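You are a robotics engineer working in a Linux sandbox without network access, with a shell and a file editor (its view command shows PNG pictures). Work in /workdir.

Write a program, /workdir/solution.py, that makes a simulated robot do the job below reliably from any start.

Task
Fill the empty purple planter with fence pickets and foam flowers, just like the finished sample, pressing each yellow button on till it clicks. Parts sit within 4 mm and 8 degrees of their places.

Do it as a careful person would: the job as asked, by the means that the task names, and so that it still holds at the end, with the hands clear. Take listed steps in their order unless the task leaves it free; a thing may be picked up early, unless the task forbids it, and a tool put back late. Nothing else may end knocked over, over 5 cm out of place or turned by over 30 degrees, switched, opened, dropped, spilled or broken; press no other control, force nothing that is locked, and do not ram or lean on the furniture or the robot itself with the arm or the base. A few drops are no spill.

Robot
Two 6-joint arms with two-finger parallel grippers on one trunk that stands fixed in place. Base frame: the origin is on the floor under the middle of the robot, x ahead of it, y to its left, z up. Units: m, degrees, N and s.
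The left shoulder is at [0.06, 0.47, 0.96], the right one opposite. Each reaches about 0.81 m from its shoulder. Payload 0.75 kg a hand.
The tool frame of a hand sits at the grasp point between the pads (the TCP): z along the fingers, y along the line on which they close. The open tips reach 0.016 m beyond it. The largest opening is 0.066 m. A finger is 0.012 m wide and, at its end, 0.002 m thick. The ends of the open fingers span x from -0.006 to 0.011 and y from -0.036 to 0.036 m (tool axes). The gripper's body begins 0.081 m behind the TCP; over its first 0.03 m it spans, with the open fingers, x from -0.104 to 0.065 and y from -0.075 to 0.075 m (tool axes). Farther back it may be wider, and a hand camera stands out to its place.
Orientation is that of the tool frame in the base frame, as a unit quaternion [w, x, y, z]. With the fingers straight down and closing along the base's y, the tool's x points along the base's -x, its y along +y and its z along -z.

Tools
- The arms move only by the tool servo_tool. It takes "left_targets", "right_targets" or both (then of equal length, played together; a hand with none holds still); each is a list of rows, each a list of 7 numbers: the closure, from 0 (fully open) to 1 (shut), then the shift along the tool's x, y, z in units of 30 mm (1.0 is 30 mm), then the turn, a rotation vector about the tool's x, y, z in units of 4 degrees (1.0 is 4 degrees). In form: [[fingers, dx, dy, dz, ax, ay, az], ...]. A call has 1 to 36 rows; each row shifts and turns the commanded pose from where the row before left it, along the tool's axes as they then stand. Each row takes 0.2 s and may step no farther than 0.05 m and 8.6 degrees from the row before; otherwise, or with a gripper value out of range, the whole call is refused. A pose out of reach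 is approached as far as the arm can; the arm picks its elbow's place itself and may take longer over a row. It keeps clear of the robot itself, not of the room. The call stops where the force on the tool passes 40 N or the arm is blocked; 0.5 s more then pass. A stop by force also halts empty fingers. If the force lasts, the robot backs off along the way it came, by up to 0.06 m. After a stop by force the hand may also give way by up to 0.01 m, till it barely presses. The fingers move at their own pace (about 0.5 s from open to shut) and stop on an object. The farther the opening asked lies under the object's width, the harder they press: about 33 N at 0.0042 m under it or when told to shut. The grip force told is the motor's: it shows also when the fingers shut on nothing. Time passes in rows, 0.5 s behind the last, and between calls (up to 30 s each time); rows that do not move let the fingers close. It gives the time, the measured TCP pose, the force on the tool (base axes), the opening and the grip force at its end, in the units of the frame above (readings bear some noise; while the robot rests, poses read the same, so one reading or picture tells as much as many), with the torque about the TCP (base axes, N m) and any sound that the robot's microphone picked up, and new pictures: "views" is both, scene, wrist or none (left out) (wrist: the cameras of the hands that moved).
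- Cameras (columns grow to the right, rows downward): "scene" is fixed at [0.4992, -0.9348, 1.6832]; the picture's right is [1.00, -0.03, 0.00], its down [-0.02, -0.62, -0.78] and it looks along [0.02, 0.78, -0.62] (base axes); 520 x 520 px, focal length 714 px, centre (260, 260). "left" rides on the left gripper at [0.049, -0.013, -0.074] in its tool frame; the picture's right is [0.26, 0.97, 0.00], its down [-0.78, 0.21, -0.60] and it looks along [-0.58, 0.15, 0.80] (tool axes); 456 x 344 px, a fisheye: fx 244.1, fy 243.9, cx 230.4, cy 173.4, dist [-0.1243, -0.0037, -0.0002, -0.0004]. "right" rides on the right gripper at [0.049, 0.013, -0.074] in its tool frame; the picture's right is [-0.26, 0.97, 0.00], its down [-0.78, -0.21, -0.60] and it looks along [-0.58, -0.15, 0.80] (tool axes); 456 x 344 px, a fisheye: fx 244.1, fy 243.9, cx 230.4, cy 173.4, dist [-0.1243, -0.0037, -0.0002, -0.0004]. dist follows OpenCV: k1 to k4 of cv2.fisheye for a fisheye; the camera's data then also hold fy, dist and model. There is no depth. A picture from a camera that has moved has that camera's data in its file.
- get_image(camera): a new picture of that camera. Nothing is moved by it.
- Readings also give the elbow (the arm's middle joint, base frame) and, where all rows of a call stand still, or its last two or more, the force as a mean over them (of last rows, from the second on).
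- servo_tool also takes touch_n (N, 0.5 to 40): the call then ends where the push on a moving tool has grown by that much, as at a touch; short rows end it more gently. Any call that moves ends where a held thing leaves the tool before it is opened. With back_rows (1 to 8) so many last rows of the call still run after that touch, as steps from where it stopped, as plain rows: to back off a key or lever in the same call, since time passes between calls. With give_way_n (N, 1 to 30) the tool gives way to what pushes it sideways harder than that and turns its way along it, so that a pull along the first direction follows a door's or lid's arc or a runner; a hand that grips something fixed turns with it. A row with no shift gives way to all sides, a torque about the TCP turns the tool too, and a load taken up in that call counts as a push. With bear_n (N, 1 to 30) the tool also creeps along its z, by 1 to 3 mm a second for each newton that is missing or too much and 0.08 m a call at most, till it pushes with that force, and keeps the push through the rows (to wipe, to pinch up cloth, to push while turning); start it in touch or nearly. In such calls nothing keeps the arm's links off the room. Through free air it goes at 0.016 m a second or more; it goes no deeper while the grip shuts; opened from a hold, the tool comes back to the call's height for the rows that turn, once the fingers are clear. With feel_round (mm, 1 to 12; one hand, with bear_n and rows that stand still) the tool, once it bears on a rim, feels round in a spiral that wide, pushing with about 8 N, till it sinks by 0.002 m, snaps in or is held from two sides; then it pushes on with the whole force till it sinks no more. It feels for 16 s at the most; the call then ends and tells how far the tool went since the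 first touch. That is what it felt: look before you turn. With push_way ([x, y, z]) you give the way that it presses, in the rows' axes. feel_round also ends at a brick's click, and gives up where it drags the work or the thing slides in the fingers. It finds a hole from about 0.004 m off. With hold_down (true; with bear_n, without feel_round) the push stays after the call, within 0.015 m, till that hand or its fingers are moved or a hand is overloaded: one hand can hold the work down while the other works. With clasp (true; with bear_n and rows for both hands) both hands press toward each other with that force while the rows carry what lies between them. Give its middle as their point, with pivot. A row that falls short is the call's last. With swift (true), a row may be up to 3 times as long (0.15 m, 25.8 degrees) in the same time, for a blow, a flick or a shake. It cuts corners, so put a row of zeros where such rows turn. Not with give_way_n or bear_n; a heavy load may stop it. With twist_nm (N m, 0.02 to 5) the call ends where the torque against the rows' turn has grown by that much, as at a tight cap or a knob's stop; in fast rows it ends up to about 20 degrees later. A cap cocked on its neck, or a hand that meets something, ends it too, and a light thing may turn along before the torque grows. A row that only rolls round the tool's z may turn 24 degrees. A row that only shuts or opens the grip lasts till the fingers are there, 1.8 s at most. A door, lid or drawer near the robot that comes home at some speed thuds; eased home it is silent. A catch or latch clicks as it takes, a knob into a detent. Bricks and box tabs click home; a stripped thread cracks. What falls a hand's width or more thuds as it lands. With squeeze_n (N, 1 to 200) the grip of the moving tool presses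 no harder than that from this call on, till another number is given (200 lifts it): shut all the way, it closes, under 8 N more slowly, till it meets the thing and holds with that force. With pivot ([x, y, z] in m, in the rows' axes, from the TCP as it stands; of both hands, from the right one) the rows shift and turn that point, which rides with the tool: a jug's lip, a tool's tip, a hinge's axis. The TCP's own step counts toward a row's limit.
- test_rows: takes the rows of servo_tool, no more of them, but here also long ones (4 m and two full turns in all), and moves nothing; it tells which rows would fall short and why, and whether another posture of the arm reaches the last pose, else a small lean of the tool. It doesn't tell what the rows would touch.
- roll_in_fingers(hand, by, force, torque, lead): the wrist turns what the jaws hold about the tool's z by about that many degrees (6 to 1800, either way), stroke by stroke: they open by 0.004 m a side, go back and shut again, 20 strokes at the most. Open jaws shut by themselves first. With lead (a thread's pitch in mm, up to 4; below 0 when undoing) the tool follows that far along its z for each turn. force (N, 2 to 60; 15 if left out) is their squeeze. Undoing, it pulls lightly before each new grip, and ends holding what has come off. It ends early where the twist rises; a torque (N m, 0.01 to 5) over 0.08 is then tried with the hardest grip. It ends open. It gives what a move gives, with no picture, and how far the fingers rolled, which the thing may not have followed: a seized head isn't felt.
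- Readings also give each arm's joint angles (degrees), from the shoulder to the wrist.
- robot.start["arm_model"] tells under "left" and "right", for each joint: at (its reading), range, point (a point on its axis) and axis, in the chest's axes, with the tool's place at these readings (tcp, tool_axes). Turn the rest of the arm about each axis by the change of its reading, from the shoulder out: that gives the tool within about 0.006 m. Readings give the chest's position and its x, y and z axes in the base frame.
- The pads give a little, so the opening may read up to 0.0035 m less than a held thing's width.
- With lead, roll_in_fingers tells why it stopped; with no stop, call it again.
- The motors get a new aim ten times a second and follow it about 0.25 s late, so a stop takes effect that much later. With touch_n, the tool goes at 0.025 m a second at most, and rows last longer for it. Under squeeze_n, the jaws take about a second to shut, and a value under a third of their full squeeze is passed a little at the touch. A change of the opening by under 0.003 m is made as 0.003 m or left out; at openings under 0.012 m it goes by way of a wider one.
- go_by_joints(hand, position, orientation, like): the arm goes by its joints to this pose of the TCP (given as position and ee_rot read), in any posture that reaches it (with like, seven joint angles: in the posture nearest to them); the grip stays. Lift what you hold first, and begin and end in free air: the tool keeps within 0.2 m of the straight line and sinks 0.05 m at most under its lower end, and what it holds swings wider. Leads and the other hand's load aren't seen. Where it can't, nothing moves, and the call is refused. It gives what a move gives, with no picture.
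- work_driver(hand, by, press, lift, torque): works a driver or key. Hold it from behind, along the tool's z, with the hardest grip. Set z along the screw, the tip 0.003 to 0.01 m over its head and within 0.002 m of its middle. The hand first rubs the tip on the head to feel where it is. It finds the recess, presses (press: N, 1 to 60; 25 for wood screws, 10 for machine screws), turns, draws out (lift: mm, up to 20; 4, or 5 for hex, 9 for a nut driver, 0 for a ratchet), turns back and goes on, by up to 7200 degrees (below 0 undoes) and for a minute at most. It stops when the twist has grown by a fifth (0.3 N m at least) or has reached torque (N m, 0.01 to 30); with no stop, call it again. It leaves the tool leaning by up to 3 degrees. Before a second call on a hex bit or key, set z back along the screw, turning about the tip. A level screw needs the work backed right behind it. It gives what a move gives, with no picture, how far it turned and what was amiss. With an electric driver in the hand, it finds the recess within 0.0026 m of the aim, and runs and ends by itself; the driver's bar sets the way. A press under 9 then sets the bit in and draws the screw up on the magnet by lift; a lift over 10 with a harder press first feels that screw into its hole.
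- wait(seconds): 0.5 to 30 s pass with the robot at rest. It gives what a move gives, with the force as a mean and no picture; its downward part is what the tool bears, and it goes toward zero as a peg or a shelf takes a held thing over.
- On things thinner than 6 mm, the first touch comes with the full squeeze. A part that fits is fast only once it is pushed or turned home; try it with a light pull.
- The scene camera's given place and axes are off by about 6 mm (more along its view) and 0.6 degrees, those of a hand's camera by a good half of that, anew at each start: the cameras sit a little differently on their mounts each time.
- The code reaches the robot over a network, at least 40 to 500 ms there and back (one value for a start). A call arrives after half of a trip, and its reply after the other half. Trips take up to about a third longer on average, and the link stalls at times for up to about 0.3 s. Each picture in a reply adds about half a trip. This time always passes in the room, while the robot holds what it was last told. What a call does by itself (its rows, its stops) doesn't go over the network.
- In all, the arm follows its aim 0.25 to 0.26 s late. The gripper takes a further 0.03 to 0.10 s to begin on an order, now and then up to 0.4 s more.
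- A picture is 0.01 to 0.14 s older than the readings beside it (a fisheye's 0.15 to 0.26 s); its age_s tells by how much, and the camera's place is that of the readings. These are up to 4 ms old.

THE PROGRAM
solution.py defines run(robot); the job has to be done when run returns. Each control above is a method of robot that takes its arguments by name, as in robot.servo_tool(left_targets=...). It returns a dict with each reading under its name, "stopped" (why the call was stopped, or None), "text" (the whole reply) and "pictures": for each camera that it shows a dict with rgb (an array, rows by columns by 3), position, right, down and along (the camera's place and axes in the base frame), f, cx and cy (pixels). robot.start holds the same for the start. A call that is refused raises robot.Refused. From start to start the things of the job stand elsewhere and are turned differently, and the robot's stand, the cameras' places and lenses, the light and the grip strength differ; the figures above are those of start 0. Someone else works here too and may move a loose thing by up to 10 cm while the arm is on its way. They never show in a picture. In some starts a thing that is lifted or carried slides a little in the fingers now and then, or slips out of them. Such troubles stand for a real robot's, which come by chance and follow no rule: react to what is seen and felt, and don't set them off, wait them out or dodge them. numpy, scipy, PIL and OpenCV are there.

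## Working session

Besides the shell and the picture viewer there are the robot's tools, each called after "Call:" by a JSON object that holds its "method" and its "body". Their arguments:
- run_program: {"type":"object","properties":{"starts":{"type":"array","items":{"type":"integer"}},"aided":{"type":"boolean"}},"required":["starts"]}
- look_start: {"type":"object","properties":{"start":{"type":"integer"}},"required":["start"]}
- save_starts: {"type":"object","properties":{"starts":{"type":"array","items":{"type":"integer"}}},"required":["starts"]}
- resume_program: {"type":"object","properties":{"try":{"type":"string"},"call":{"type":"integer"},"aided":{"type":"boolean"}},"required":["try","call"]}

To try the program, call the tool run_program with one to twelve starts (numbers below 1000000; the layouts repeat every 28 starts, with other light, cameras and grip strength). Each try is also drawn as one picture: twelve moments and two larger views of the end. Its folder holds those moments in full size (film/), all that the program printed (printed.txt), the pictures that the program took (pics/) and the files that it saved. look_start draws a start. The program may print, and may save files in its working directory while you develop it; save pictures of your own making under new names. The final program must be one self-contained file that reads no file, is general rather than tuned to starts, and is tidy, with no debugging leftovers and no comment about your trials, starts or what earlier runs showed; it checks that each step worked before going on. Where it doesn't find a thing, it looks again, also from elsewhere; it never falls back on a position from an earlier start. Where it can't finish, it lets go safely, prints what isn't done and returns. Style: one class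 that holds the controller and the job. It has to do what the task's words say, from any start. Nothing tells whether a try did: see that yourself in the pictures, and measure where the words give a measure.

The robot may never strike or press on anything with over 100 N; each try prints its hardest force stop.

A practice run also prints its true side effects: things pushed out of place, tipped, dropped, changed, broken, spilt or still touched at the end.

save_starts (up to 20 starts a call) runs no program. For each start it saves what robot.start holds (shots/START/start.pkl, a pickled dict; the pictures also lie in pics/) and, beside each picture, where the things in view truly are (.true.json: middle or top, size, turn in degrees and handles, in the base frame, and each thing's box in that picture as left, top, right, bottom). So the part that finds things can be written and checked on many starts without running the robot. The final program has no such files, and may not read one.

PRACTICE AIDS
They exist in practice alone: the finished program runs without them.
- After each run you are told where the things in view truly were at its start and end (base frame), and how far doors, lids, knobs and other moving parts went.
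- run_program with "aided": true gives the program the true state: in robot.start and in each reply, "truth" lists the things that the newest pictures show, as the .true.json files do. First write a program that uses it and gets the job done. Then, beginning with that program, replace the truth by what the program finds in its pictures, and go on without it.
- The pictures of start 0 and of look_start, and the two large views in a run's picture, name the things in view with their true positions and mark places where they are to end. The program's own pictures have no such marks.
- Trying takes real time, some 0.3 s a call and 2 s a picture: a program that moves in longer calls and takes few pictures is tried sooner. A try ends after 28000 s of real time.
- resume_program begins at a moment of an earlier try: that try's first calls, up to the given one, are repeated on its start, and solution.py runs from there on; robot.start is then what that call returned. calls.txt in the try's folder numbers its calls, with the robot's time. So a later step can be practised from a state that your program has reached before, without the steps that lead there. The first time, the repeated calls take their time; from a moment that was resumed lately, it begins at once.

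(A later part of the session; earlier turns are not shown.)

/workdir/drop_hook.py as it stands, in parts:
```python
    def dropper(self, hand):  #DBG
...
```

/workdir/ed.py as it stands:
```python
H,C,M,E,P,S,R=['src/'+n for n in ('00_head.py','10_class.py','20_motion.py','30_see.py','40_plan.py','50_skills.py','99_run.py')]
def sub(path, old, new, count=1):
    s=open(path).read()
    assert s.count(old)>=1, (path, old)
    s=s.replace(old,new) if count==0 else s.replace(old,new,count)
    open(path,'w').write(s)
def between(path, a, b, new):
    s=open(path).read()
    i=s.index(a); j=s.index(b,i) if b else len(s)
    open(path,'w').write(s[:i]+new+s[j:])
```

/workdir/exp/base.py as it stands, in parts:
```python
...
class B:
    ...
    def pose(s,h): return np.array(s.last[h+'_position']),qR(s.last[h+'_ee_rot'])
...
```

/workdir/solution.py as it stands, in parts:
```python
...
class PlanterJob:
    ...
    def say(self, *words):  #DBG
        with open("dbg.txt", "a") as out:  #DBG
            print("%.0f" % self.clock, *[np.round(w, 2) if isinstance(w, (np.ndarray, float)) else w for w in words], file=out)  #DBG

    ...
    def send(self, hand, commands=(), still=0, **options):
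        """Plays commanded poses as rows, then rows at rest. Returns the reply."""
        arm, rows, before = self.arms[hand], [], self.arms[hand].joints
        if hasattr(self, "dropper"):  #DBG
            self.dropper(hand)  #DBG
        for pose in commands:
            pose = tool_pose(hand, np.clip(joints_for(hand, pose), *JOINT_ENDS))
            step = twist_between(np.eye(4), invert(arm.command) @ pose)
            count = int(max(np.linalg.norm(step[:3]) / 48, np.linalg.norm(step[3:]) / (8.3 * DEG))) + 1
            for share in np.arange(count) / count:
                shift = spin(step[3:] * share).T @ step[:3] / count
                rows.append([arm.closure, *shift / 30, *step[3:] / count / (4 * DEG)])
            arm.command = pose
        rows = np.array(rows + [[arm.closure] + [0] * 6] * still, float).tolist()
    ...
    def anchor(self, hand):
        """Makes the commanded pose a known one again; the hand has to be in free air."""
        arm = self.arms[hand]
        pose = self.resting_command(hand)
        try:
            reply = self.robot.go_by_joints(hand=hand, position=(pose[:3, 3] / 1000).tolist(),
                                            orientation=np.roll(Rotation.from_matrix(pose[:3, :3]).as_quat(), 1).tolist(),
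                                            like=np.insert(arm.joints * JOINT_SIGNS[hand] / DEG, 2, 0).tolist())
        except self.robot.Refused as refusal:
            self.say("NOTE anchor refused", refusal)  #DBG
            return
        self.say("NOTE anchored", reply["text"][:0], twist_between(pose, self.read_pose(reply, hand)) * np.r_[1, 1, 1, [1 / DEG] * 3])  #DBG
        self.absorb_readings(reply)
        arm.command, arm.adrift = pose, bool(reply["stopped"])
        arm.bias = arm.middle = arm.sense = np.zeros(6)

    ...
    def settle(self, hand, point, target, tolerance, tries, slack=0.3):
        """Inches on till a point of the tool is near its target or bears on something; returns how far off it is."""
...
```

```bash
cd /workdir && sed -n 1,290p src/50_skills.py
```

```text
    # ------------------------------------------------------------ finding a part closely

    def part_prior(self, view, part):
        """The covariance of a part's pose as seen in a view, and poses to start a search from."""
        pose = self.pose_of(part)
        origin, axes = pose[:3, 3], pose[:3, :3]
        yaw = 0.1 if part.kind == "button" else 12  # a button's turn doesn't show
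        if part.carrier in HANDS:  # it may have slid or swung between the pads
            tool = self.tool(part.carrier)
            pad = apply(tool, self.arms[part.carrier].grasp.pad)
            prior = spread((1.5, 0.35, 1.5), 0.1 if part.kind == "button" else (1.2, 4, 2), tool[:3, :3], origin - pad)
            if part.kind in STICKS:  # mostly along itself
                along = np.c_[np.cross(tool[:3, 1], axes[:, 2]), tool[:3, 1], axes[:, 2]]
                prior = spread((0.6 if self.arms[part.carrier].sighted else 1.2, 0.6, 1.8), (2.5, 4, 2.5), along, origin - pad)
            shifts = grid(6, 1, 6, step=1) @ tool[:3, :3].T
            if part.kind == "button" and self.arms[part.carrier].sighted:  # its weight or a push slides it
                along = np.c_[unit(np.cross(tool[:3, 1], UP)), tool[:3, 1], UP]
                prior, shifts = spread((0.15, 0.35, 1.5), 0.1, along), grid(0, 1, 7, step=1) @ along.T
            elif part.kind == "button":  # it is too small to tell its distance by its size
                ray = unit(origin - view.pose[:3, 3])
                shifts = shifts[abs(shifts @ ray) < 0.5]
                prior[:3, :3] = np.linalg.inv(np.linalg.inv(prior[:3, :3]) + 15 * np.outer(ray, ray))
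            swings = np.r_[-60:-20:4, -20:20:2, 20:61:4] if part.kind in STICKS else np.zeros(1)
            starts = turned(pose, swings[:, None] * DEG * tool[:3, 1], pad)
            if part.kind in STICKS and not self.arms[part.carrier].sighted:  # nor need it be quite square to them
                side = np.cross(axes[:, 2], tool[:3, 1])
                starts = [*starts, *(turned(start, lean * DEG * side, pad) for start in starts[16:25] for lean in (-2, 2))]
            return prior, starts, shifts
        if part.carrier is None and is_propped(part.kind, pose):
            middle = apply(pose, PARTS[part.kind][0] / 2 * UP)
            return spread((5, 5, 2), 3, lever=origin - middle), [pose], grid(9, 9, 0, step=1.5)
        if part.carrier is None:
            yaws = np.arange(-30, 30, 10) if part.kind in BLOSSOMS else np.arange(-12, 13, 4) if part.kind in STICKS else [0]
            middle = apply(pose, PARTS[part.kind][0] / 2 * UP)
            return (spread((8, 8, 1.2), (0.7, 0.7, yaw), lever=origin - middle),
                    turned(pose, np.array(yaws)[:, None] * DEG * UP, middle), grid(21, 21, 0, step=1.5))
        rack = self.rack_of(part)
        jacobian = self.sensitivity(view, rack)[1]
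        lever = np.block([[np.eye(3), np.cross(np.eye(3), origin - self.pose_of(rack)[:3, 3]).T], [0 * axes, np.eye(3)]])
        doubt = lever @ jacobian @ self.cov @ jacobian.T @ lever.T
        if not part.sunk:  # on a stem
            return spread((1.5, 1.5, 1.2), (3, 3, 0.8 * yaw)) + doubt, [pose], grid(6, 6, 0, step=1)
        mouth = apply(pose, 0.7 * part.sunk * UP)
        leans = grid(12, 0, 0, step=1.5) if part.kind in PICKETS else grid(6, 6, 0, step=2)
        starts = turned(pose, leans * DEG @ axes.T, mouth)
        return spread((0.5, 0.5, 0.5), (2.5, 2.5, 2), lever=origin - mouth) + doubt, starts, grid(2, 2, 0, step=1)

    def locate(self, view, part):
        """Refines a part's pose from a view. Returns how well it is seen: 0 if not, None if the view can't tell."""
        self.place_camera(view)
        prior, starts, shifts = self.part_prior(view, part)
        expected, screens = self.pose_of(part), self.screens(view, part)
        fits = [fit_edges(view, part.kind, expected, prior, screens, part.sunk, (4, 3, 2, 2))]
        if part.carrier in HANDS:  # most likely it hasn't moved in the fingers
            tightness = 150 if self.arms[part.carrier].sighted else 7
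            fits.insert(0, fit_edges(view, part.kind, expected, prior / tightness, screens, part.sunk, (3, 2, 2)))
        found = max((best_shift(view, part.kind, start, shifts, screens, part.sunk) for start in starts),
                    key=lambda found: found.score - 0.002 * np.linalg.norm(found.pose[:3, 3] - expected[:3, 3]))
        fits.append(fit_edges(view, part.kind, found.pose, prior, screens, part.sunk, (4, 3, 2, 2), expected))
        most = max(fit.count for fit in fits)
        squareness = view.tool[:3, 1] * (part.carrier in HANDS) / (5 * DEG)  # the pads keep a part square to them
        merits = [fit.share * fit.count / (most + 1) + 0.3 * fit.foot - (fit.pose[:3, 2] @ squareness) ** 2 for fit in fits]
        least = 0.35 if part.carrier in HANDS else 0.42 if part.kind == "button" else 0.5 if is_upright(expected) else 0.58
        fit = next((fit for fit, merit in zip(fits, merits) if merit > max(merits) - 0.1 and fit.share >= least), None)
        if fit and part.carrier in HANDS and part.kind in STICKS and not part.sunk:
            slip = np.linalg.norm(fit.pose[:3, 3] - expected[:3, 3]) > (1 if self.arms[part.carrier].sighted else 5)
            fit = None if slip and fit.foot < 0.5 and fit.share < 0.75 else fit  # too little to go by
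        self.log[-1].setdefault("fits", []).append(fit or fits[0])  #DBG
        self.say("  locate", len(self.log) - 1, part.kind, "held" if part.carrier in HANDS else "", *["%s%.2f/%d/%.1f" % ("*" * (f is fit), f.share, f.count, f.foot) for f in fits], twist_between(self.pose_of(part), (fit or fits[0]).pose) * np.r_[1, 1, 1, [1 / DEG] * 3])  #DBG
        if fit is None or fit.count < 8:
            return None if fits[0].count < 8 else 0
        self.set_pose(part, fit.pose, part.carrier)
        if part.carrier in HANDS:
            self.arms[part.carrier].sighted |= fit.foot > 0.5 or part.kind not in STICKS
        return fit.count * (fit.share - 0.3)

    def lose(self, part):
        """Gives up the belief in where a part is, and in what rides on it. Returns the setback."""
        self.say("LOST", part.kind)  #DBG
        for rider in [other for other in self.parts if other.carrier is part]:
            self.lose(rider)
        part.last_seen = self.pose_of(part)[:3, 3]
        if part.carrier in HANDS:
            self.arms[part.carrier].held = None
        for goal in self.goals:
            if goal.part is part:
                goal.part = None
        part.carrier, part.x, part.pose, part.sunk = None, None, None, 0
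        return Setback("the %s is not where it should be" % part.kind)

    def check_hold(self, hand, view=None):
        """Makes sure that a hand still holds its part, and finds how it holds it. Returns how well it is seen."""
        arm = self.arms[hand]
        if arm.held is None:
            return None
        if arm.held.kind in BLOSSOMS:
            arm.held.sunk = int(np.clip(BLOSSOM_WIDTH - arm.opening, 0, 12))
        seen = self.locate(view or self.picture(hand), arm.held)
        if arm.opening < 1.5 and (not seen or arm.grasp.width > 5):
            raise self.lose(arm.held)
        return seen

    def is_there(self, hand, part):
        """Whether a part is where it is believed to be, as far as views from up to three sides can tell."""
        missed = False
        for turn in (0, 45, -45):
            seen = self.locate(self.look_at(hand, self.pose_of(part)[:3, 3], turn, self.rack_of(part)), part)
            if seen:
                return True
            missed |= seen is not None
        return not missed

    def rack_of(self, thing):
        while thing is not None and thing not in HANDS and getattr(thing, "kind", None) not in RACKS:
            thing = thing.carrier
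        return thing

    def observe(self, hand, spot, held=True):
        """A picture that shows the rack under a spot, the held part and how they lie to each other."""
        rack, play = self.rack_of(spot), self.PLAY[hand]
        self.cov[play, play] += np.diag(0.5 * self.PLAY_SPREAD ** 2)
        if rack is not None:
            self.loosen(rack, 0.15, 0.08)
        view = self.picture(hand, rack)
        if held:
            self.check_hold(hand, view)
        if rack is not None and view.tracked[rack.name] is False:
            self.say("NOTE rack not tracked")  #DBG
        return view

    def sight_rack(self, hand, spot, pose):
        """Goes to the tool pose that a function gives and makes sure of the rack under a spot."""
        rack = self.rack_of(spot)
        for _ in range(3):
            before = self.spot_pose(spot)
            self.travel(hand, pose())
            view = self.observe(hand, spot)
            if rack is not None and not view.tracked[rack.name]:
                self.find_rack(hand, rack)
            if np.linalg.norm(twist_between(before, self.spot_pose(spot))[:2]) < 25:
                return view
        raise Setback("the %s keeps moving" % rack.name)

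    def lookout(self, hand, goal, point):
        """A pose at the safe height over a tool pose, drawn back till the camera sees a point."""
        pose = self.ascent(hand, goal)[-1]
        x, _, z = apply(invert(pose), point) - self.arms[hand].mount[:3, 3]
        level = np.linalg.norm(pose[:2, 0])
        back = np.clip((x + 0.12 * z) / max(level - 0.12 * abs(pose[2, 0]), 0.4), 0, 120)
        return shifted(pose, back * unit(pose[:3, 0] * (1, 1, 0)))

    # ------------------------------------------------------------ picking up

    def pick(self, move):
        part, hand, arm = move.part, move.hand, self.arms[move.hand]
        part.pose = part.pose @ move.spin
        planned = self.pose_of(part)
        touch = apply(move.grasp.pose, move.grasp.pad)

        def aim():
            return within_reach(hand, self.pose_of(part) @ move.grasp.pose, apply(self.pose_of(part), touch))

        def sight(view):
            found = self.locate(view, part)
            moved = twist_between(planned, self.pose_of(part))
            if np.linalg.norm(moved[:2]) > 14 or abs(moved[5]) > 12 * DEG:
                raise Setback("the %s has moved" % part.kind, False)
            return found

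        self.grip(hand, move.grasp.opening)
        seen = sight(self.sight_rack(hand, part, lambda: self.lookout(hand, aim(), apply(self.pose_of(part), touch))))
        rise = bulk_of(part.kind, self.pose_of(part))[:, 2].max() + 20 - self.lowest_point(hand, aim())[2]
        if seen != 0 or part.sunk:
            self.travel(hand, shifted(aim(), rise * UP))
            closer = sight(self.observe(hand, part))
            seen = seen if closer is None else closer
        if not seen and not part.sunk:  # in a rack the fingers will tell
            self.ghosts.append((part.kind, apply(planned, PARTS[part.kind][0] / 2 * UP)[:2]))
            raise self.lose(part)
        self.require(self.glide(hand, shifted(aim(), rise * UP)))
        self.settle(hand, move.grasp.pad, apply(self.pose_of(part), touch) + rise * UP, 1.2, 3)
        self.require(self.glide(hand, shifted(aim(), 3 * UP), step=8, still=1))
        sight(self.observe(hand, part))
        miss = self.settle(hand, move.grasp.pad, apply(self.pose_of(part), touch), 0.9, 8, slack=1)
        self.say("  at grasp", miss)  #DBG
        if miss > 4:
            raise Setback("the fingers don't get to the %s" % part.kind)
        self.grip(hand, 0, squeeze_n=6 if part.kind in BLOSSOMS else 200)
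        self.say("  opening", arm.opening)  #DBG
        self.take(hand, part, move.grasp)

    def take(self, hand, part, grasp):
        """Books a part as held, centred between the pads, and lifts it clear."""
        arm, pose = self.arms[hand], self.pose_of(part)
        hole = self.station(part.carrier, part.x) if part.sunk else None
        touch = apply(grasp.pose, grasp.pad)
        between = apply(invert(self.tool(hand)) @ pose, touch) * (1, 0, 1)
        arm.held, arm.grasp, arm.sighted = part, grasp, False
        part.carrier, part.x, part.sunk = hand, None, 0
        part.pose = frame(grasp.pose[:3, :3].T, between - grasp.pose[:3, :3].T @ touch)
        if hole:
            self.draw_out(hand, hole)
        else:
            self.glide(hand, shifted(self.tool(hand), 26 * UP), step=8, still=1)
            self.check_hold(hand)

    def draw_out(self, hand, hole):
        """Lifts the held stick out of a hole. If the rack comes along, it is set down again and the stick loosened."""
        part, rack = self.arms[hand].held, hole.carrier
        for attempt in range(4):
            pose = self.pose_of(part)
            upright = np.cross(pose[:3, 2], UP)
            ease = np.linalg.norm(upright) if attempt else min(np.linalg.norm(upright) - 4 * DEG, 4 * DEG)
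            if ease > DEG:  # a stick jams if it leans as far as it can
                self.say("NOTE eased", ease / DEG)  #DBG
                self.glide(hand, turned(self.tool(hand), ease * unit(upright), apply(pose, hole.sunk / 2 * UP)), step=4)
            start = self.tool(hand)
            self.glide(hand, shifted(start, (hole.sunk + 4) * unit(self.pose_of(part)[:3, 2] + UP)), step=4)
            self.glide(hand, shifted(self.tool(hand), 26 * UP), step=8, still=1)
            view = self.picture(hand)
            found = view.tracked[rack.name]
            if found or not (found is False and attempt == 0 or self.hangs_on(view, part, hole)):
                break
            self.say("NOTE hangs on")  #DBG
            self.glide(hand, shifted(start, (hole.sunk + 4) * UP), step=3)
            foot = part.pose[:3, 3]
            self.probe(hand, foot, apply(start, foot) + hole.sunk * UP, hole.sunk - 2, 10, leeway=2)
            self.loosen(rack, 6, 3)
        else:
            self.let_go(hand, hole)
            raise Setback("the %s jams in the %s" % (part.kind, rack.name))
        self.check_hold(hand, view)

    def hangs_on(self, view, part, hole):
        """Whether a view shows the rack still hanging, by that hole, on a lifted stick."""
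        pose, screens = self.pose_of(part), self.screens(view)
        raised = shifted(self.pose_of(hole.carrier), pose[:3, 3] - self.spot_pose(hole)[:3, 3])
        mouth = apply(pose, hole.sunk * UP)
        for sag in np.arange(4) * 5 * DEG:
            start = turned(raised, sag * unit(np.cross(UP, raised[:3, 3] - mouth)), mouth)
            prior = spread(2.5, 4, lever=start[:3, 3] - mouth)
            fit = fit_edges(view, hole.carrier.kind, start, prior, screens, reaches=(7, 5, 3, 2))
            drop = mouth[2] - apply(fit.pose @ hole.pose, hole.sunk * UP)[2]
            self.say("  hangs", fit.share, fit.count, drop)  #DBG
            if fit.count >= 40 and fit.share > 0.5 and drop < 15:
                return True
        return False

    def holding_pose(self, hand, spot, spin):
        """The tool pose that brings the held part to a spot, if need be with a slight lean."""
        pose = self.spot_pose(spot) @ spin
        return within_reach(hand, pose @ invert(self.arms[hand].held.pose), pose[:3, 3])

    def best_spins(self, hand, spots):
        """For each spot the cost and the turn of the held part that suits the arm best."""
        arm = self.arms[hand]
        option = Record(**{**vars(arm.grasp), "pose": invert(arm.held.pose)})
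        for spot in spots:
            costs = self.grasp_costs(arm.held.kind, spot, [option], least_gap=-2.8, spare_reach=-4)[HANDS.index(hand), 0]
            self.say("  spin", np.argmin(costs), costs.min())  #DBG
            yield costs.min(), spins_of(arm.held.kind)[np.argmin(costs)]

    def probe(self, hand, point, mouth, depth, firm, leeway=0.3, gentle=5):
        """Steps a point of the tool down through a mouth till it is at that depth, stalls or clicks.

        Just above the mouth it goes on only within the leeway of its way and pushes gently; below it firmly.
        Returns how deep the point has come."""
        arm, arc, clicks = self.arms[hand], self.arc(hand, point), self.clicks
        give = np.sum((mouth - SHOULDERS[hand])[:2] ** 2) / SHOULDER_STIFFNESS  # mm per newton
        force, patience, middle = 0.0, 10, arm.middle
        for _ in range(45):
            here = apply(self.tool(hand), point)
            height, stalled = here[2] - mouth[2], force * give > 1.5
            if height < -depth or self.clicks > clicks:
                break
            if max(force, arm.force[2] - 4) > firm if height < -1.2 else force * max(give, 0.8) > gentle + max(height, 0):
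                break
            off = np.linalg.norm(self.metric(hand, point, 0) @ (here - mouth))
            if patience and not stalled and 0.9 < height < 4.5 and off > leeway:
                patience, step = patience - 1, 0
                reply = self.inch(hand, point, mouth + max(height, 2.5) * arc, 0.2)
            else:
                step = max(2, 3.5 * give) if stalled and height < -1.2 else 2 if height > -5 else 3
                beside = (arc - UP) * (max(height, 0) - step if stalled else max(height - step, -0.5))
                reply = self.inch(hand, point, mouth + (height - step) * UP + beside, 0.45)
            gained = here[2] - apply(self.tool(hand), point)[2]
            if step:
                force = max(step - gained, 0) / give + force * (gained < min(step / 2, 1.2))
            middle = arm.middle if force < 1 and height > 0 else middle
```

```bash
cd /workdir && sed -n 291,547p src/50_skills.py
```

```text
            self.say("   probe", apply(self.tool(hand), point) - mouth, "off %.2f step %.1f force %.1f" % (np.linalg.norm(self.metric(hand, point, 0) @ (apply(self.tool(hand), point) - mouth)), step, force), arm.force)  #DBG
            if reply["stopped"]:
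                break
        arm.middle = middle
        return mouth[2] - apply(self.tool(hand), point)[2]

    def holds_still(self, hand, view, sunk):
        """Whether the held stick, with its foot in a hole, has neither slid nor swung between the pads."""
        arm, part = self.arms[hand], self.arms[hand].held
        before, part.sunk = part.pose, sunk
        self.check_hold(hand, view)
        change, part.sunk = invert(before) @ part.pose, 0
        pad = apply(invert(before), arm.grasp.pad)
        self.say("   still", (apply(change, pad) - pad)[2], np.arccos(min(change[2, 2], 1)) / DEG)  #DBG
        if (apply(change, pad) - pad)[2] > 3 or change[2, 2] < np.cos(12 * DEG):
            return False
        part.pose = before
        return True

    def seat(self, hand, spot, spin):
        """Sets the held stick into a hole or slot, feeling for it where sight isn't enough."""
        arm = self.arms[hand]
        part, camera = arm.held, arm.mount[:3, 3]
        farther = 0.0  # how much farther from the camera the foot is than it seems; a touch tells

        def mouth():
            return apply(self.spot_pose(spot), spot.sunk * UP)

        def foot():
            return part.pose[:3, 3] + farther * unit(part.pose[:3, 3] - camera)

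        def over(height):
            return shifted(self.holding_pose(hand, spot, spin), (spot.sunk + height) * UP)

        self.travel(hand, over(24))
        self.observe(hand, spot)
        for attempt in range(24):
            if attempt % 7 == 6:  # a fresh look, against another background
                self.travel(hand, self.lookout(hand, over(24), mouth()))
                arm.sighted, farther = False, farther / 2
                self.observe(hand, spot)
            self.approach(hand, over(20))
            self.observe(hand, spot)
            ahead = unit(self.tool(hand)[:3, 0] * (1, 1, 0))
            offset = np.sqrt(max(attempt - 2, 0)) * (0.4 * np.cos(2.4 * attempt) * ahead + 0.22 * np.sin(2.4 * attempt) * np.cross(UP, ahead))
            miss = self.settle(hand, foot(), mouth() + offset + 6 * self.arc(hand, foot()), 0.9, 4)
            self.observe(hand, spot, held=False)
            self.say("  attempt", attempt, miss, farther, offset)  #DBG
            if miss > 4:
                continue
            firm = min(11 + attempt / 4, 15)  # a harder push slides it between the pads
            entered = self.probe(hand, foot(), mouth() + offset, 7, firm) > 7 and arm.force[2] < firm + 1
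            view = self.observe(hand, spot, held=False)
            entered = entered and self.holds_still(hand, view, 7)
            off = apply(self.tool(hand), foot()) - mouth()
            self.say("   contact", entered, off, off @ ahead, off @ np.cross(UP, ahead))  #DBG
            if entered and np.linalg.norm(off[:2]) < 7:
                if self.probe(hand, foot(), mouth() + 0.5 * off * (1, 1, 0), spot.sunk - 5, 19) > 10:
                    return
            elif not entered:  # a stall lower than expected may also be a jam in the hole
                sight = self.tool(hand)[:3, :3] @ unit(foot() - camera)
                farther = np.clip(farther - np.clip(0.8 * off[2], -1.5 if attempt < 2 else -0.7, 2.5) / sight[2], -5, 5)
            rise = mouth()[2] + 6 - self.pose_of(part)[2, 3]
            self.glide(hand, shifted(self.tool(hand), rise * UP), step=4, learn=False)
        raise Setback("the %s doesn't go in" % part.kind)

    def let_go(self, hand, spot):
        """Opens the hand, books its part as being at a spot, and rises clear of it."""
        arm, part = self.arms[hand], self.arms[hand].held
        spins = self.spot_pose(spot) @ spins_of(part.kind)
        nearest = spins[np.argmax(np.einsum("nij,ij->n", spins[:, :3, :3], self.pose_of(part)[:3, :3]))]
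        self.relax(hand)
        arm.held = None
        self.grip(hand, arm.grasp.opening)
        self.book(part, spot, nearest)
        self.rise_from(hand, part)

    def book(self, part, spot, pose):
        """Notes that a part is at a spot; on a flower it rides with the stem."""
        part.x, part.sunk = spot.x, spot.sunk
        self.set_pose(part, pose, self.stem_under(spot) or spot.carrier)
        if hasattr(spot, "below"):
            spot.part = part

    @staticmethod
    def stem_under(spot):
        below = getattr(spot, "below", None)
        return below and (below.below or below).part

    def rise_from(self, hand, part):
        tool = self.tool(hand)
        rise = bulk_of(part.kind, self.pose_of(part))[:, 2].max() + 22 - self.lowest_point(hand, tool)[2]
        self.glide(hand, shifted(tool, rise * UP), step=7, still=1)

    def locate_pin(self, view, stem, blossom):
        """Refines how a stem leans from the pin in its blossom's eye."""
        if not self.locate(view, blossom):
            return False
        crown = self.pose_of(blossom)
        eye = frame(self.pose_of(stem)[:3, :3], apply(crown, PARTS[blossom.kind][0] * UP))
        fit = fit_edges(view, "pin", eye, spread((0.8, 0.8, 0.2), 0.5), self.screens(view, stem, blossom), reaches=(3, 2, 2))
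        self.log[-1].setdefault("fits", []).append(fit)  #DBG
        self.say("  pin", fit.share, fit.count, fit.pose[:3, 3] - eye[:3, 3], eye[:3, 3] - apply(self.pose_of(stem), (PARTS[stem.kind][0] - 7) * UP))  #DBG
        pin, pose = (fit.pose if fit.share > 0.4 else eye)[:3, 3], self.pose_of(stem)
        mouth = apply(pose, 0.5 * stem.sunk * UP)
        self.set_pose(stem, turned(pose, np.cross(pose[:3, 2], unit(pin - mouth)), mouth), stem.carrier)
        self.set_pose(blossom, crown, stem)
        return fit.count > 0

    def thread(self, hand, goal, spin):
        """Lowers the held blossom onto its stem's pin, or presses the held button on till it clicks."""
        part, stem, clicks = self.arms[hand].held, self.stem_under(goal), self.clicks

        def tip():
            return apply(self.pose_of(stem), PARTS[stem.kind][0] * UP)

        def over(height):
            tool = self.holding_pose(hand, goal, spin)
            return shifted(tool, tip() + height * UP - apply(tool, part.pose[:3, 3]))

        for attempt, offset in enumerate([(0, 0), (0, 0), (1.4, 0), (-1.4, 0), (0, 1.2), (0, -1.2), (2.4, 0), (-2.4, 0)]):
            for pose in self.pin_lookouts(hand, over, tip()):
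                self.travel(hand, pose)
                view = self.observe(hand, goal)
                if self.locate_pin(view, stem, goal.below.part) if part.kind == "button" else self.locate(view, stem):
                    break
            else:
                if not self.is_there(hand, goal.below.part):
                    raise self.lose(goal.below.part)
            self.travel(hand, over(11))
            self.observe(hand, goal)
            base, shift = part.pose[:3, 3], self.tool(hand)[:3, :2] * [[1], [1], [0]] @ offset
            miss = self.settle(hand, base, tip() + shift + 6 * self.arc(hand, base), 0.9, 4)
            self.observe(hand, goal)
            self.say("  attempt", attempt, miss)  #DBG
            if miss > 4:
                continue
            depth = self.probe(hand, base, tip() + shift, 4, 10, leeway=0.4, gentle=2.5 + attempt / 3)
            self.say("   contact", self.pose_of(part)[:3, 3] - tip())  #DBG
            if depth > 2.5:  # on the pin: the rest of the way sets the stem upright
                upright = self.spot_pose(goal)[:3, 3] * (1, 1, 0) + tip() * UP
                if part.kind in BLOSSOMS and self.probe(hand, base, upright, PIN - 3, 10) > 7:
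                    return
                if part.kind == "button":
                    if self.clicks == clicks:
                        self.probe(hand, base, upright, 10.5 + attempt / 2, 14 + 2.5 * attempt)
                    if self.clicks > clicks:
                        self.relax(hand)
                        self.observe(hand, goal)
                        seat = self.spot_pose(goal)[:3, 3] * (1, 1, 0) + self.pose_of(part)[:3, 3] * UP
                        miss = self.settle(hand, part.pose[:3, 3], seat, 1.0, 4, slack=0.5)
                        self.say("  upright", miss)  #DBG
                        return
            if part.kind == "button" and depth < -1.3:  # an early touch: it is farther from the camera than it seems
                sight = unit(base - self.arms[hand].mount[:3, 3])
                part.pose = shifted(part.pose, 0.7 * min(-depth, 2.5) * sight)
            self.glide(hand, shifted(self.tool(hand), (depth + 14) * UP), step=4, still=1, learn=False)
            if (self.check_hold(hand) or 0) < 3.5 and part.kind == "button":  # it has turned between the pads
                break
        raise Setback("the %s doesn't go on" % part.kind)

    def pin_lookouts(self, hand, over, tip):
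        """Tool poses from which the camera sees a pin past the held part."""
        part, camera = self.arms[hand].held, self.arms[hand].mount[:3, 3]
        if part.kind == "button":
            yield over(22)
        start = self.ascent(hand, over(30))[-1]
        level = unit(start[:3, 0] * (1, 1, 0))
        for height, back in product((0, 20, 45), (0, -15, -30, 30, 50, 70)):
            pose = shifted(start, back * level + height * UP)
            view = Record(pose=pose @ self.arms[hand].mount)
            outline, = silhouettes(view, [apply(pose @ part.pose, np.vstack(pieces_of(part.kind)))])
            x, _, z = apply(invert(pose), tip - 20 * UP) - camera
            if (x < 0.03 * z and np.isfinite(posture_cost(joints_for(hand, pose)))
                    and not covered(view, outline, tip - np.outer((0, PIN), UP), 0.035).any()):
                yield pose

    def place(self, hand, spot):
        """Puts the held part at a spot and checks that it stays there."""
        part = self.arms[hand].held

        def spin():
            (cost, turn), = self.best_spins(hand, [spot])
            if not np.isfinite(cost):
                raise Setback("the hand has no room", False)
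            return turn

        self.sight_rack(hand, spot, lambda: self.lookout(hand, self.holding_pose(hand, spot, spin()),
                                                         apply(self.spot_pose(spot), spot.sunk * UP)))
        (self.lay_down if spot.carrier is None else self.seat if spot.sunk else self.thread)(hand, spot, spin())
        self.let_go(hand, spot)
        if not self.locate(self.observe(hand, spot), part) and not (part.kind == "button" and spot.carrier):
            if not self.is_there(hand, part):
                raise self.lose(part)

    def lay_down(self, hand, spot, spin):
        self.travel(hand, shifted(self.holding_pose(hand, spot, spin), 12 * UP))
        self.observe(hand, spot)
        self.glide(hand, shifted(self.holding_pose(hand, spot, spin), 1.5 * UP), step=4, still=1)

    def stow(self, hand):
        """Puts a part that can't go to its goal wherever there is room for it."""
        kind = self.arms[hand].held.kind
        spots = [spot for spot in self.relay_spots(kind) if self.is_free(spot) and kind != "button"]
        costs = [cost + 12 * (spot.carrier is None) for spot, (cost, _) in zip(spots, self.best_spins(hand, spots))]
        for index in np.argsort(costs)[:3]:
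            try:
                return self.place(hand, spots[index])
            except Setback:
                if self.arms[hand].held is None:
                    return
        self.set_free(hand)

    def set_free(self, hand):
        """Lowers whatever a hand holds onto a free patch of the table and lets go of it there."""
        arm, options = self.arms[hand], []
        middle = apply(arm.held.pose, PARTS[arm.held.kind][0] / 2 * UP)
        balls = np.vstack([bulk_of(part.kind, self.pose_of(part)) for part in self.parts
                           if part.pose is not None and part is not arm.held])
        for patch, turn, tilt in product(self.free_patches(45) or self.free_patches(10), (0, -45, 45), (-34, -20, 0, 20, 35, 48, 56)):
            point = np.r_[patch, TABLE + 2]
            pose = frame(tool_rotation(np.arctan2(*(point - SHOULDERS[hand])[1::-1]) + turn * DEG, tilt * DEG))
            pose = shifted(pose, point - self.lowest_point(hand, pose))
            points = apply(pose, hand_points(arm.grasp.opening))
            gap = min(np.min(gaps_to_hand(apply(invert(pose), balls[:, :3]), arm.grasp.opening) - balls[:, 3]), points[:, 0].min() - 170,
                      *(gaps_to_rack(points, rack.kind, self.pose_of(rack)).min() for rack in self.racks.values()))
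            slant = 0 if arm.held.kind in STICKS else np.arccos(np.clip((pose @ arm.held.pose)[2, 2], -1, 1)) / DEG
            options.append((posture_cost(joints_for(hand, pose)) + crowding(gap - 8) + apply(pose, middle)[2] / 4 + 0.7 * slant, pose))
        pose = min(options, key=lambda option: option[0])[1]
        self.say("NOTE set free", pose[:3, 3], np.arccos(-pose[2, 2]) / DEG, np.arccos((pose @ arm.held.pose)[2, 2]) / DEG)  #DBG
        self.travel(hand, shifted(pose, 10 * UP))
        self.picture(hand)
        self.glide(hand, pose, step=4, still=1)
        self.grip(hand, arm.grasp.opening)
        self.lose(arm.held)

    def tip_up(self, part):
        """Turns a fallen button toward upright: the hand takes it leaning one way and sets it down leaning the other."""
        lying, slant = part.pose, np.arccos(np.clip(part.pose[2, 2], -1, 1)) / DEG
        tilts = [slant + lean for lean in (-34, -25, -12, 0, 15)] + [lean - slant for lean in (46, 36, 25)]
        grasps = [grasp(0, tilt, (PAD_X, 14), 5, 17, abs(tilt - 7) / 3) for tilt in tilts]
        costs = self.grasp_costs(part.kind, part, grasps)
        if costs.min() > 80:  # it is hemmed in: any grasp will do to bring it into the open
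            part.pose, grasps = frame(origin=apply(lying, 6 * UP) - 7.5 * UP), grasps_of(part.kind)
            costs = self.grasp_costs(part.kind, part, grasps)
        side, option, turn = np.unravel_index(np.argmin(costs), costs.shape)
        chosen = Record(**vars(grasps[option]))
        chosen.pose, part.pose = invert(lying) @ part.pose @ spins_of(part.kind)[turn] @ chosen.pose, lying
        part.tips += 1
        self.say("NOTE tip up", slant, HANDS[side], option, len(grasps), costs.min())  #DBG
        if np.isfinite(costs.min()):
            try:
                self.pick(Record(part=part, hand=HANDS[side], grasp=chosen, spin=np.eye(4)))
                self.set_free(HANDS[side])
            except Setback as setback:
                self.say("SETBACK", setback.args[0])  #DBG
```

```bash
cd /workdir && cp -r src src_042 && cat > /tmp/e.py <<'EOF'
from ed import *
sub(S, """                        miss = self.settle(hand, part.pose[:3, 3], seat, 1.0, 4, slack=0.5)
                        self.say("  upright", miss)  #DBG
""", """                        self.settle(hand, part.pose[:3, 3], seat, 1.0, 4, slack=0.5)
""")
sub(M, """        except self.robot.Refused as refusal:
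            self.say("NOTE anchor refused", refusal)  #DBG
""", """        except self.robot.Refused:
            self.say("NOTE anchor refused")  #DBG
""")
sub(M, """        if hasattr(self, "dropper"):  #DBG
            self.dropper(hand)  #DBG
""", "")
EOF
PYTHONPATH=.:$PYTHONPATH python3 /tmp/e.py && cat build.py && python3 build.py final && wc solution.py && python3 -m pyflakes solution.py; python3 -m pycodestyle --version; awk 'length > 120' solution.py | wc -l;  awk 'length > 130' solution.py; grep -n "DBG\|say(\|pickle\|traceback\|open(" solution.py
```

```text
import sys,glob,re
args=sys.argv[1:]
final='final' in args;extra=[a for a in args if a.endswith('.py')]
files=sorted(glob.glob('/workdir/src/[0-9]*.py'))
if extra: files=[f for f in files if not f.endswith('99_run.py')]
s=''.join(open(f).read() for f in files+extra)
if final: s=''.join(l for l in s.splitlines(True) if '#DBG' not in l)
open('/workdir/solution.py','w').write(s);compile(s,'solution.py','exec');print(len(s.splitlines()),'lines')
42
            offset = np.sqrt(max(attempt - 2, 0)) * (0.4 * np.cos(2.4 * attempt) * ahead + 0.22 * np.sin(2.4 * attempt) * np.cross(UP, ahead))
        for patch, turn, tilt in product(self.free_patches(45) or self.free_patches(10), (0, -45, 45), (-34, -20, 0, 20, 35, 48, 56)):
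            gap = min(np.min(gaps_to_hand(apply(invert(pose), balls[:, :3]), arm.grasp.opening) - balls[:, 3]), points[:, 0].min() - 170,
            options.append((posture_cost(joints_for(hand, pose)) + crowding(gap - 8) + apply(pose, middle)[2] / 4 + 0.7 * slant, pose))Traceback (most recent call last):
  File "/workdir/build.py", line 8, in <module>
    open('/workdir/solution.py','w').write(s);compile(s,'solution.py','exec');print(len(s.splitlines()),'lines')
                                              ~~~~~~~^^^^^^^^^^^^^^^^^^^^^^^^
  File "solution.py", line 1781
    return view
    ^^^^^^
IndentationError: expected an indented block after 'if' statement on line 1780
python3.13: No module named pycodestyle
```

```bash
cd /workdir && cat > /tmp/e.py <<'EOF'
from ed import *
sub(S, """        if rack is not None and view.tracked[rack.name] is False:
""", """        if rack is not None and view.tracked[rack.name] is False:  #DBG
""")
EOF
PYTHONPATH=.:$PYTHONPATH python3 /tmp/e.py; python3 build.py final; for f in src/[0-9]*.py; do grep -v '#DBG' $f | awk -v f=$f 'length > 120 {print f": "$0}'; done
```

```text
src/00_head.py: PARKING = {"left": frame(tool_rotation(0.25, 0), (340, 545, 1080)), "right": frame(tool_rotation(-0.25, 0), (340, -545, 1080))}
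src/00_head.py:         grasps += [grasp(heading, tilt, (PAD_X, 16), share * top, width, 2.0) for tilt in (108, 126) for share in (0.44, 0.25)]
src/00_head.py:             + 1.5 * (np.maximum(38 - angles[4], 0) / 15) ** 2 + 0.5 * (angles[3] / 90) ** 2 + 0.6 * (angles[5] / 150) ** 4)
src/00_head.py:             step = np.linalg.solve(information + stiffness, weighted @ errors - stiffness @ twist_between(expected, pose))
src/00_head.py:     points = np.stack(np.meshgrid(*[np.arange(*span, MAP_STEP) for span in WORK_AREA], TABLE + height, indexing="ij"), -1)
src/00_head.py:         responses.append(cv2.filter2D(image, -1, np.float32(inside / inside.sum() - strictness * around / around.sum())))
src/00_head.py:     body = np.linspace(-0.9, 0.9, 13)[:, None] * half * UP if kind in STICKS else ring(15 if kind in BLOSSOMS else 4, 0, count=12)
src/10_class.py:             self.arms[hand] = Record(joints=None, command=pose, mount=mount, closure=0.0, held=None, grasp=None, sighted=False,
src/10_class.py:                                      bias=np.zeros(6), middle=np.zeros(6), sense=np.zeros(6), parked=False, adrift=False)
src/20_motion.py:                                             orientation=np.roll(Rotation.from_matrix(pose[:3, :3]).as_quat(), 1).tolist(),
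src/20_motion.py:             aim = np.where(going, joints - errors + gravity_lead(hand, joints) + arm.bias + arm.sense * FRICTION_LAG, aim)
src/20_motion.py:             costs = np.sum(misses ** 2, 1) + 0.6 * turns.var(1) @ np.sum(effects ** 2, 0) + 0.001 * np.sum(shifts ** 2, 1)
src/20_motion.py:         return np.linspace(start, end, int(max(shift / 32, turn / (6.5 * DEG), abs(end - start).max() / (9 * DEG))) + 2)[1:]
src/30_see.py:                       key=lambda yaw: self.evidence(views, blossom, flowers[x, stem, blossom][0] @ frame(about(2, yaw))))
src/30_see.py:         known = [apply(self.pose_of(part), half * UP) for part in self.parts if part.kind == kind and part.pose is not None]
src/30_see.py:                 found.append(Record(merit=trust * score * np.exp(-way / 250), spot=spot, pose=self.pose_of(trial), ends=ends))
src/30_see.py:             elif part.kind == "button" and best.ends.mean(0)[2] > TABLE + 16:  # how it lies is read once it is on the table
src/30_see.py:         others = [other for other in self.parts if other.kind == "button" and other is not part and other.pose is not None]
src/30_see.py:         return scores[best] > 0.55 and all(np.linalg.norm((self.pose_of(other) - part.pose)[:3, 3]) > 13 for other in others)
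src/30_see.py:                 if name == "holder" and not any(self.sprouts(view, self.pose_of(self.racks[name])) for view in views[-2:]):
src/40_plan.py:         poses = [lying_pose(kind, x, y, yaw) for x, y in self.free_patches(24 if kind in STICKS else 38) for yaw in yaws]
src/40_plan.py:                 margins = np.minimum(margins, np.min(np.linalg.norm(points[:, None] - balls[:, :3], axis=2) - balls[:, 3], 1))
src/40_plan.py:         fallen = spot.carrier is None and getattr(spot, "last_seen", None) is not None  # worth brushing past other parts
src/40_plan.py:             return spot.x is not None and any(thing.carrier is spot.carrier and thing.x == spot.x and thing.kind in STICKS
src/40_plan.py:         return total, Record(part=part, goal=goal, spot=spots[1 + first], hand=HANDS[side], grasp=grasps_of(part.kind)[option],
src/40_plan.py:         spare = [part for part in self.spare_parts() if id(part) in column and (part.kind != "button" or is_upright(part.pose))]
src/50_skills.py:                 prior = spread((0.6 if self.arms[part.carrier].sighted else 1.2, 0.6, 1.8), (2.5, 4, 2.5), along, origin - pad)
src/50_skills.py:                 starts = [*starts, *(turned(start, lean * DEG * side, pad) for start in starts[16:25] for lean in (-2, 2))]
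src/50_skills.py:             yaws = np.arange(-30, 30, 10) if part.kind in BLOSSOMS else np.arange(-12, 13, 4) if part.kind in STICKS else [0]
src/50_skills.py:         lever = np.block([[np.eye(3), np.cross(np.eye(3), origin - self.pose_of(rack)[:3, 3]).T], [0 * axes, np.eye(3)]])
src/50_skills.py:         merits = [fit.share * fit.count / (most + 1) + 0.3 * fit.foot - (fit.pose[:3, 2] @ squareness) ** 2 for fit in fits]
src/50_skills.py:         least = 0.35 if part.carrier in HANDS else 0.42 if part.kind == "button" else 0.5 if is_upright(expected) else 0.58
src/50_skills.py:             costs = self.grasp_costs(arm.held.kind, spot, [option], least_gap=-2.8, spare_reach=-4)[HANDS.index(hand), 0]
src/50_skills.py:             if max(force, arm.force[2] - 4) > firm if height < -1.2 else force * max(give, 0.8) > gentle + max(height, 0):
src/50_skills.py:             offset = np.sqrt(max(attempt - 2, 0)) * (0.4 * np.cos(2.4 * attempt) * ahead + 0.22 * np.sin(2.4 * attempt) * np.cross(UP, ahead))
src/50_skills.py:         fit = fit_edges(view, "pin", eye, spread((0.8, 0.8, 0.2), 0.5), self.screens(view, stem, blossom), reaches=(3, 2, 2))
src/50_skills.py:         for attempt, offset in enumerate([(0, 0), (0, 0), (1.4, 0), (-1.4, 0), (0, 1.2), (0, -1.2), (2.4, 0), (-2.4, 0)]):
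src/50_skills.py:         for patch, turn, tilt in product(self.free_patches(45) or self.free_patches(10), (0, -45, 45), (-34, -20, 0, 20, 35, 48, 56)):
src/50_skills.py:             gap = min(np.min(gaps_to_hand(apply(invert(pose), balls[:, :3]), arm.grasp.opening) - balls[:, 3]), points[:, 0].min() - 170,
src/50_skills.py:             options.append((posture_cost(joints_for(hand, pose)) + crowding(gap - 8) + apply(pose, middle)[2] / 4 + 0.7 * slant, pose))
src/50_skills.py:         """Turns a fallen button toward upright: the hand takes it leaning one way and sets it down leaning the other."""
src/99_run.py:             steps = [lambda: self.set_free(hand)] * bool(self.arms[hand].held) + [lambda: self.travel(hand, PARKING[hand])]Traceback (most recent call last):
  File "/workdir/build.py", line 8, in <module>
    open('/workdir/solution.py','w').write(s);compile(s,'solution.py','exec');print(len(s.splitlines()),'lines')
                                              ~~~~~~~^^^^^^^^^^^^^^^^^^^^^^^^
  File "solution.py", line 2183
    def carry_out(self, move):
IndentationError: expected an indented block after 'except' statement on line 2178
```

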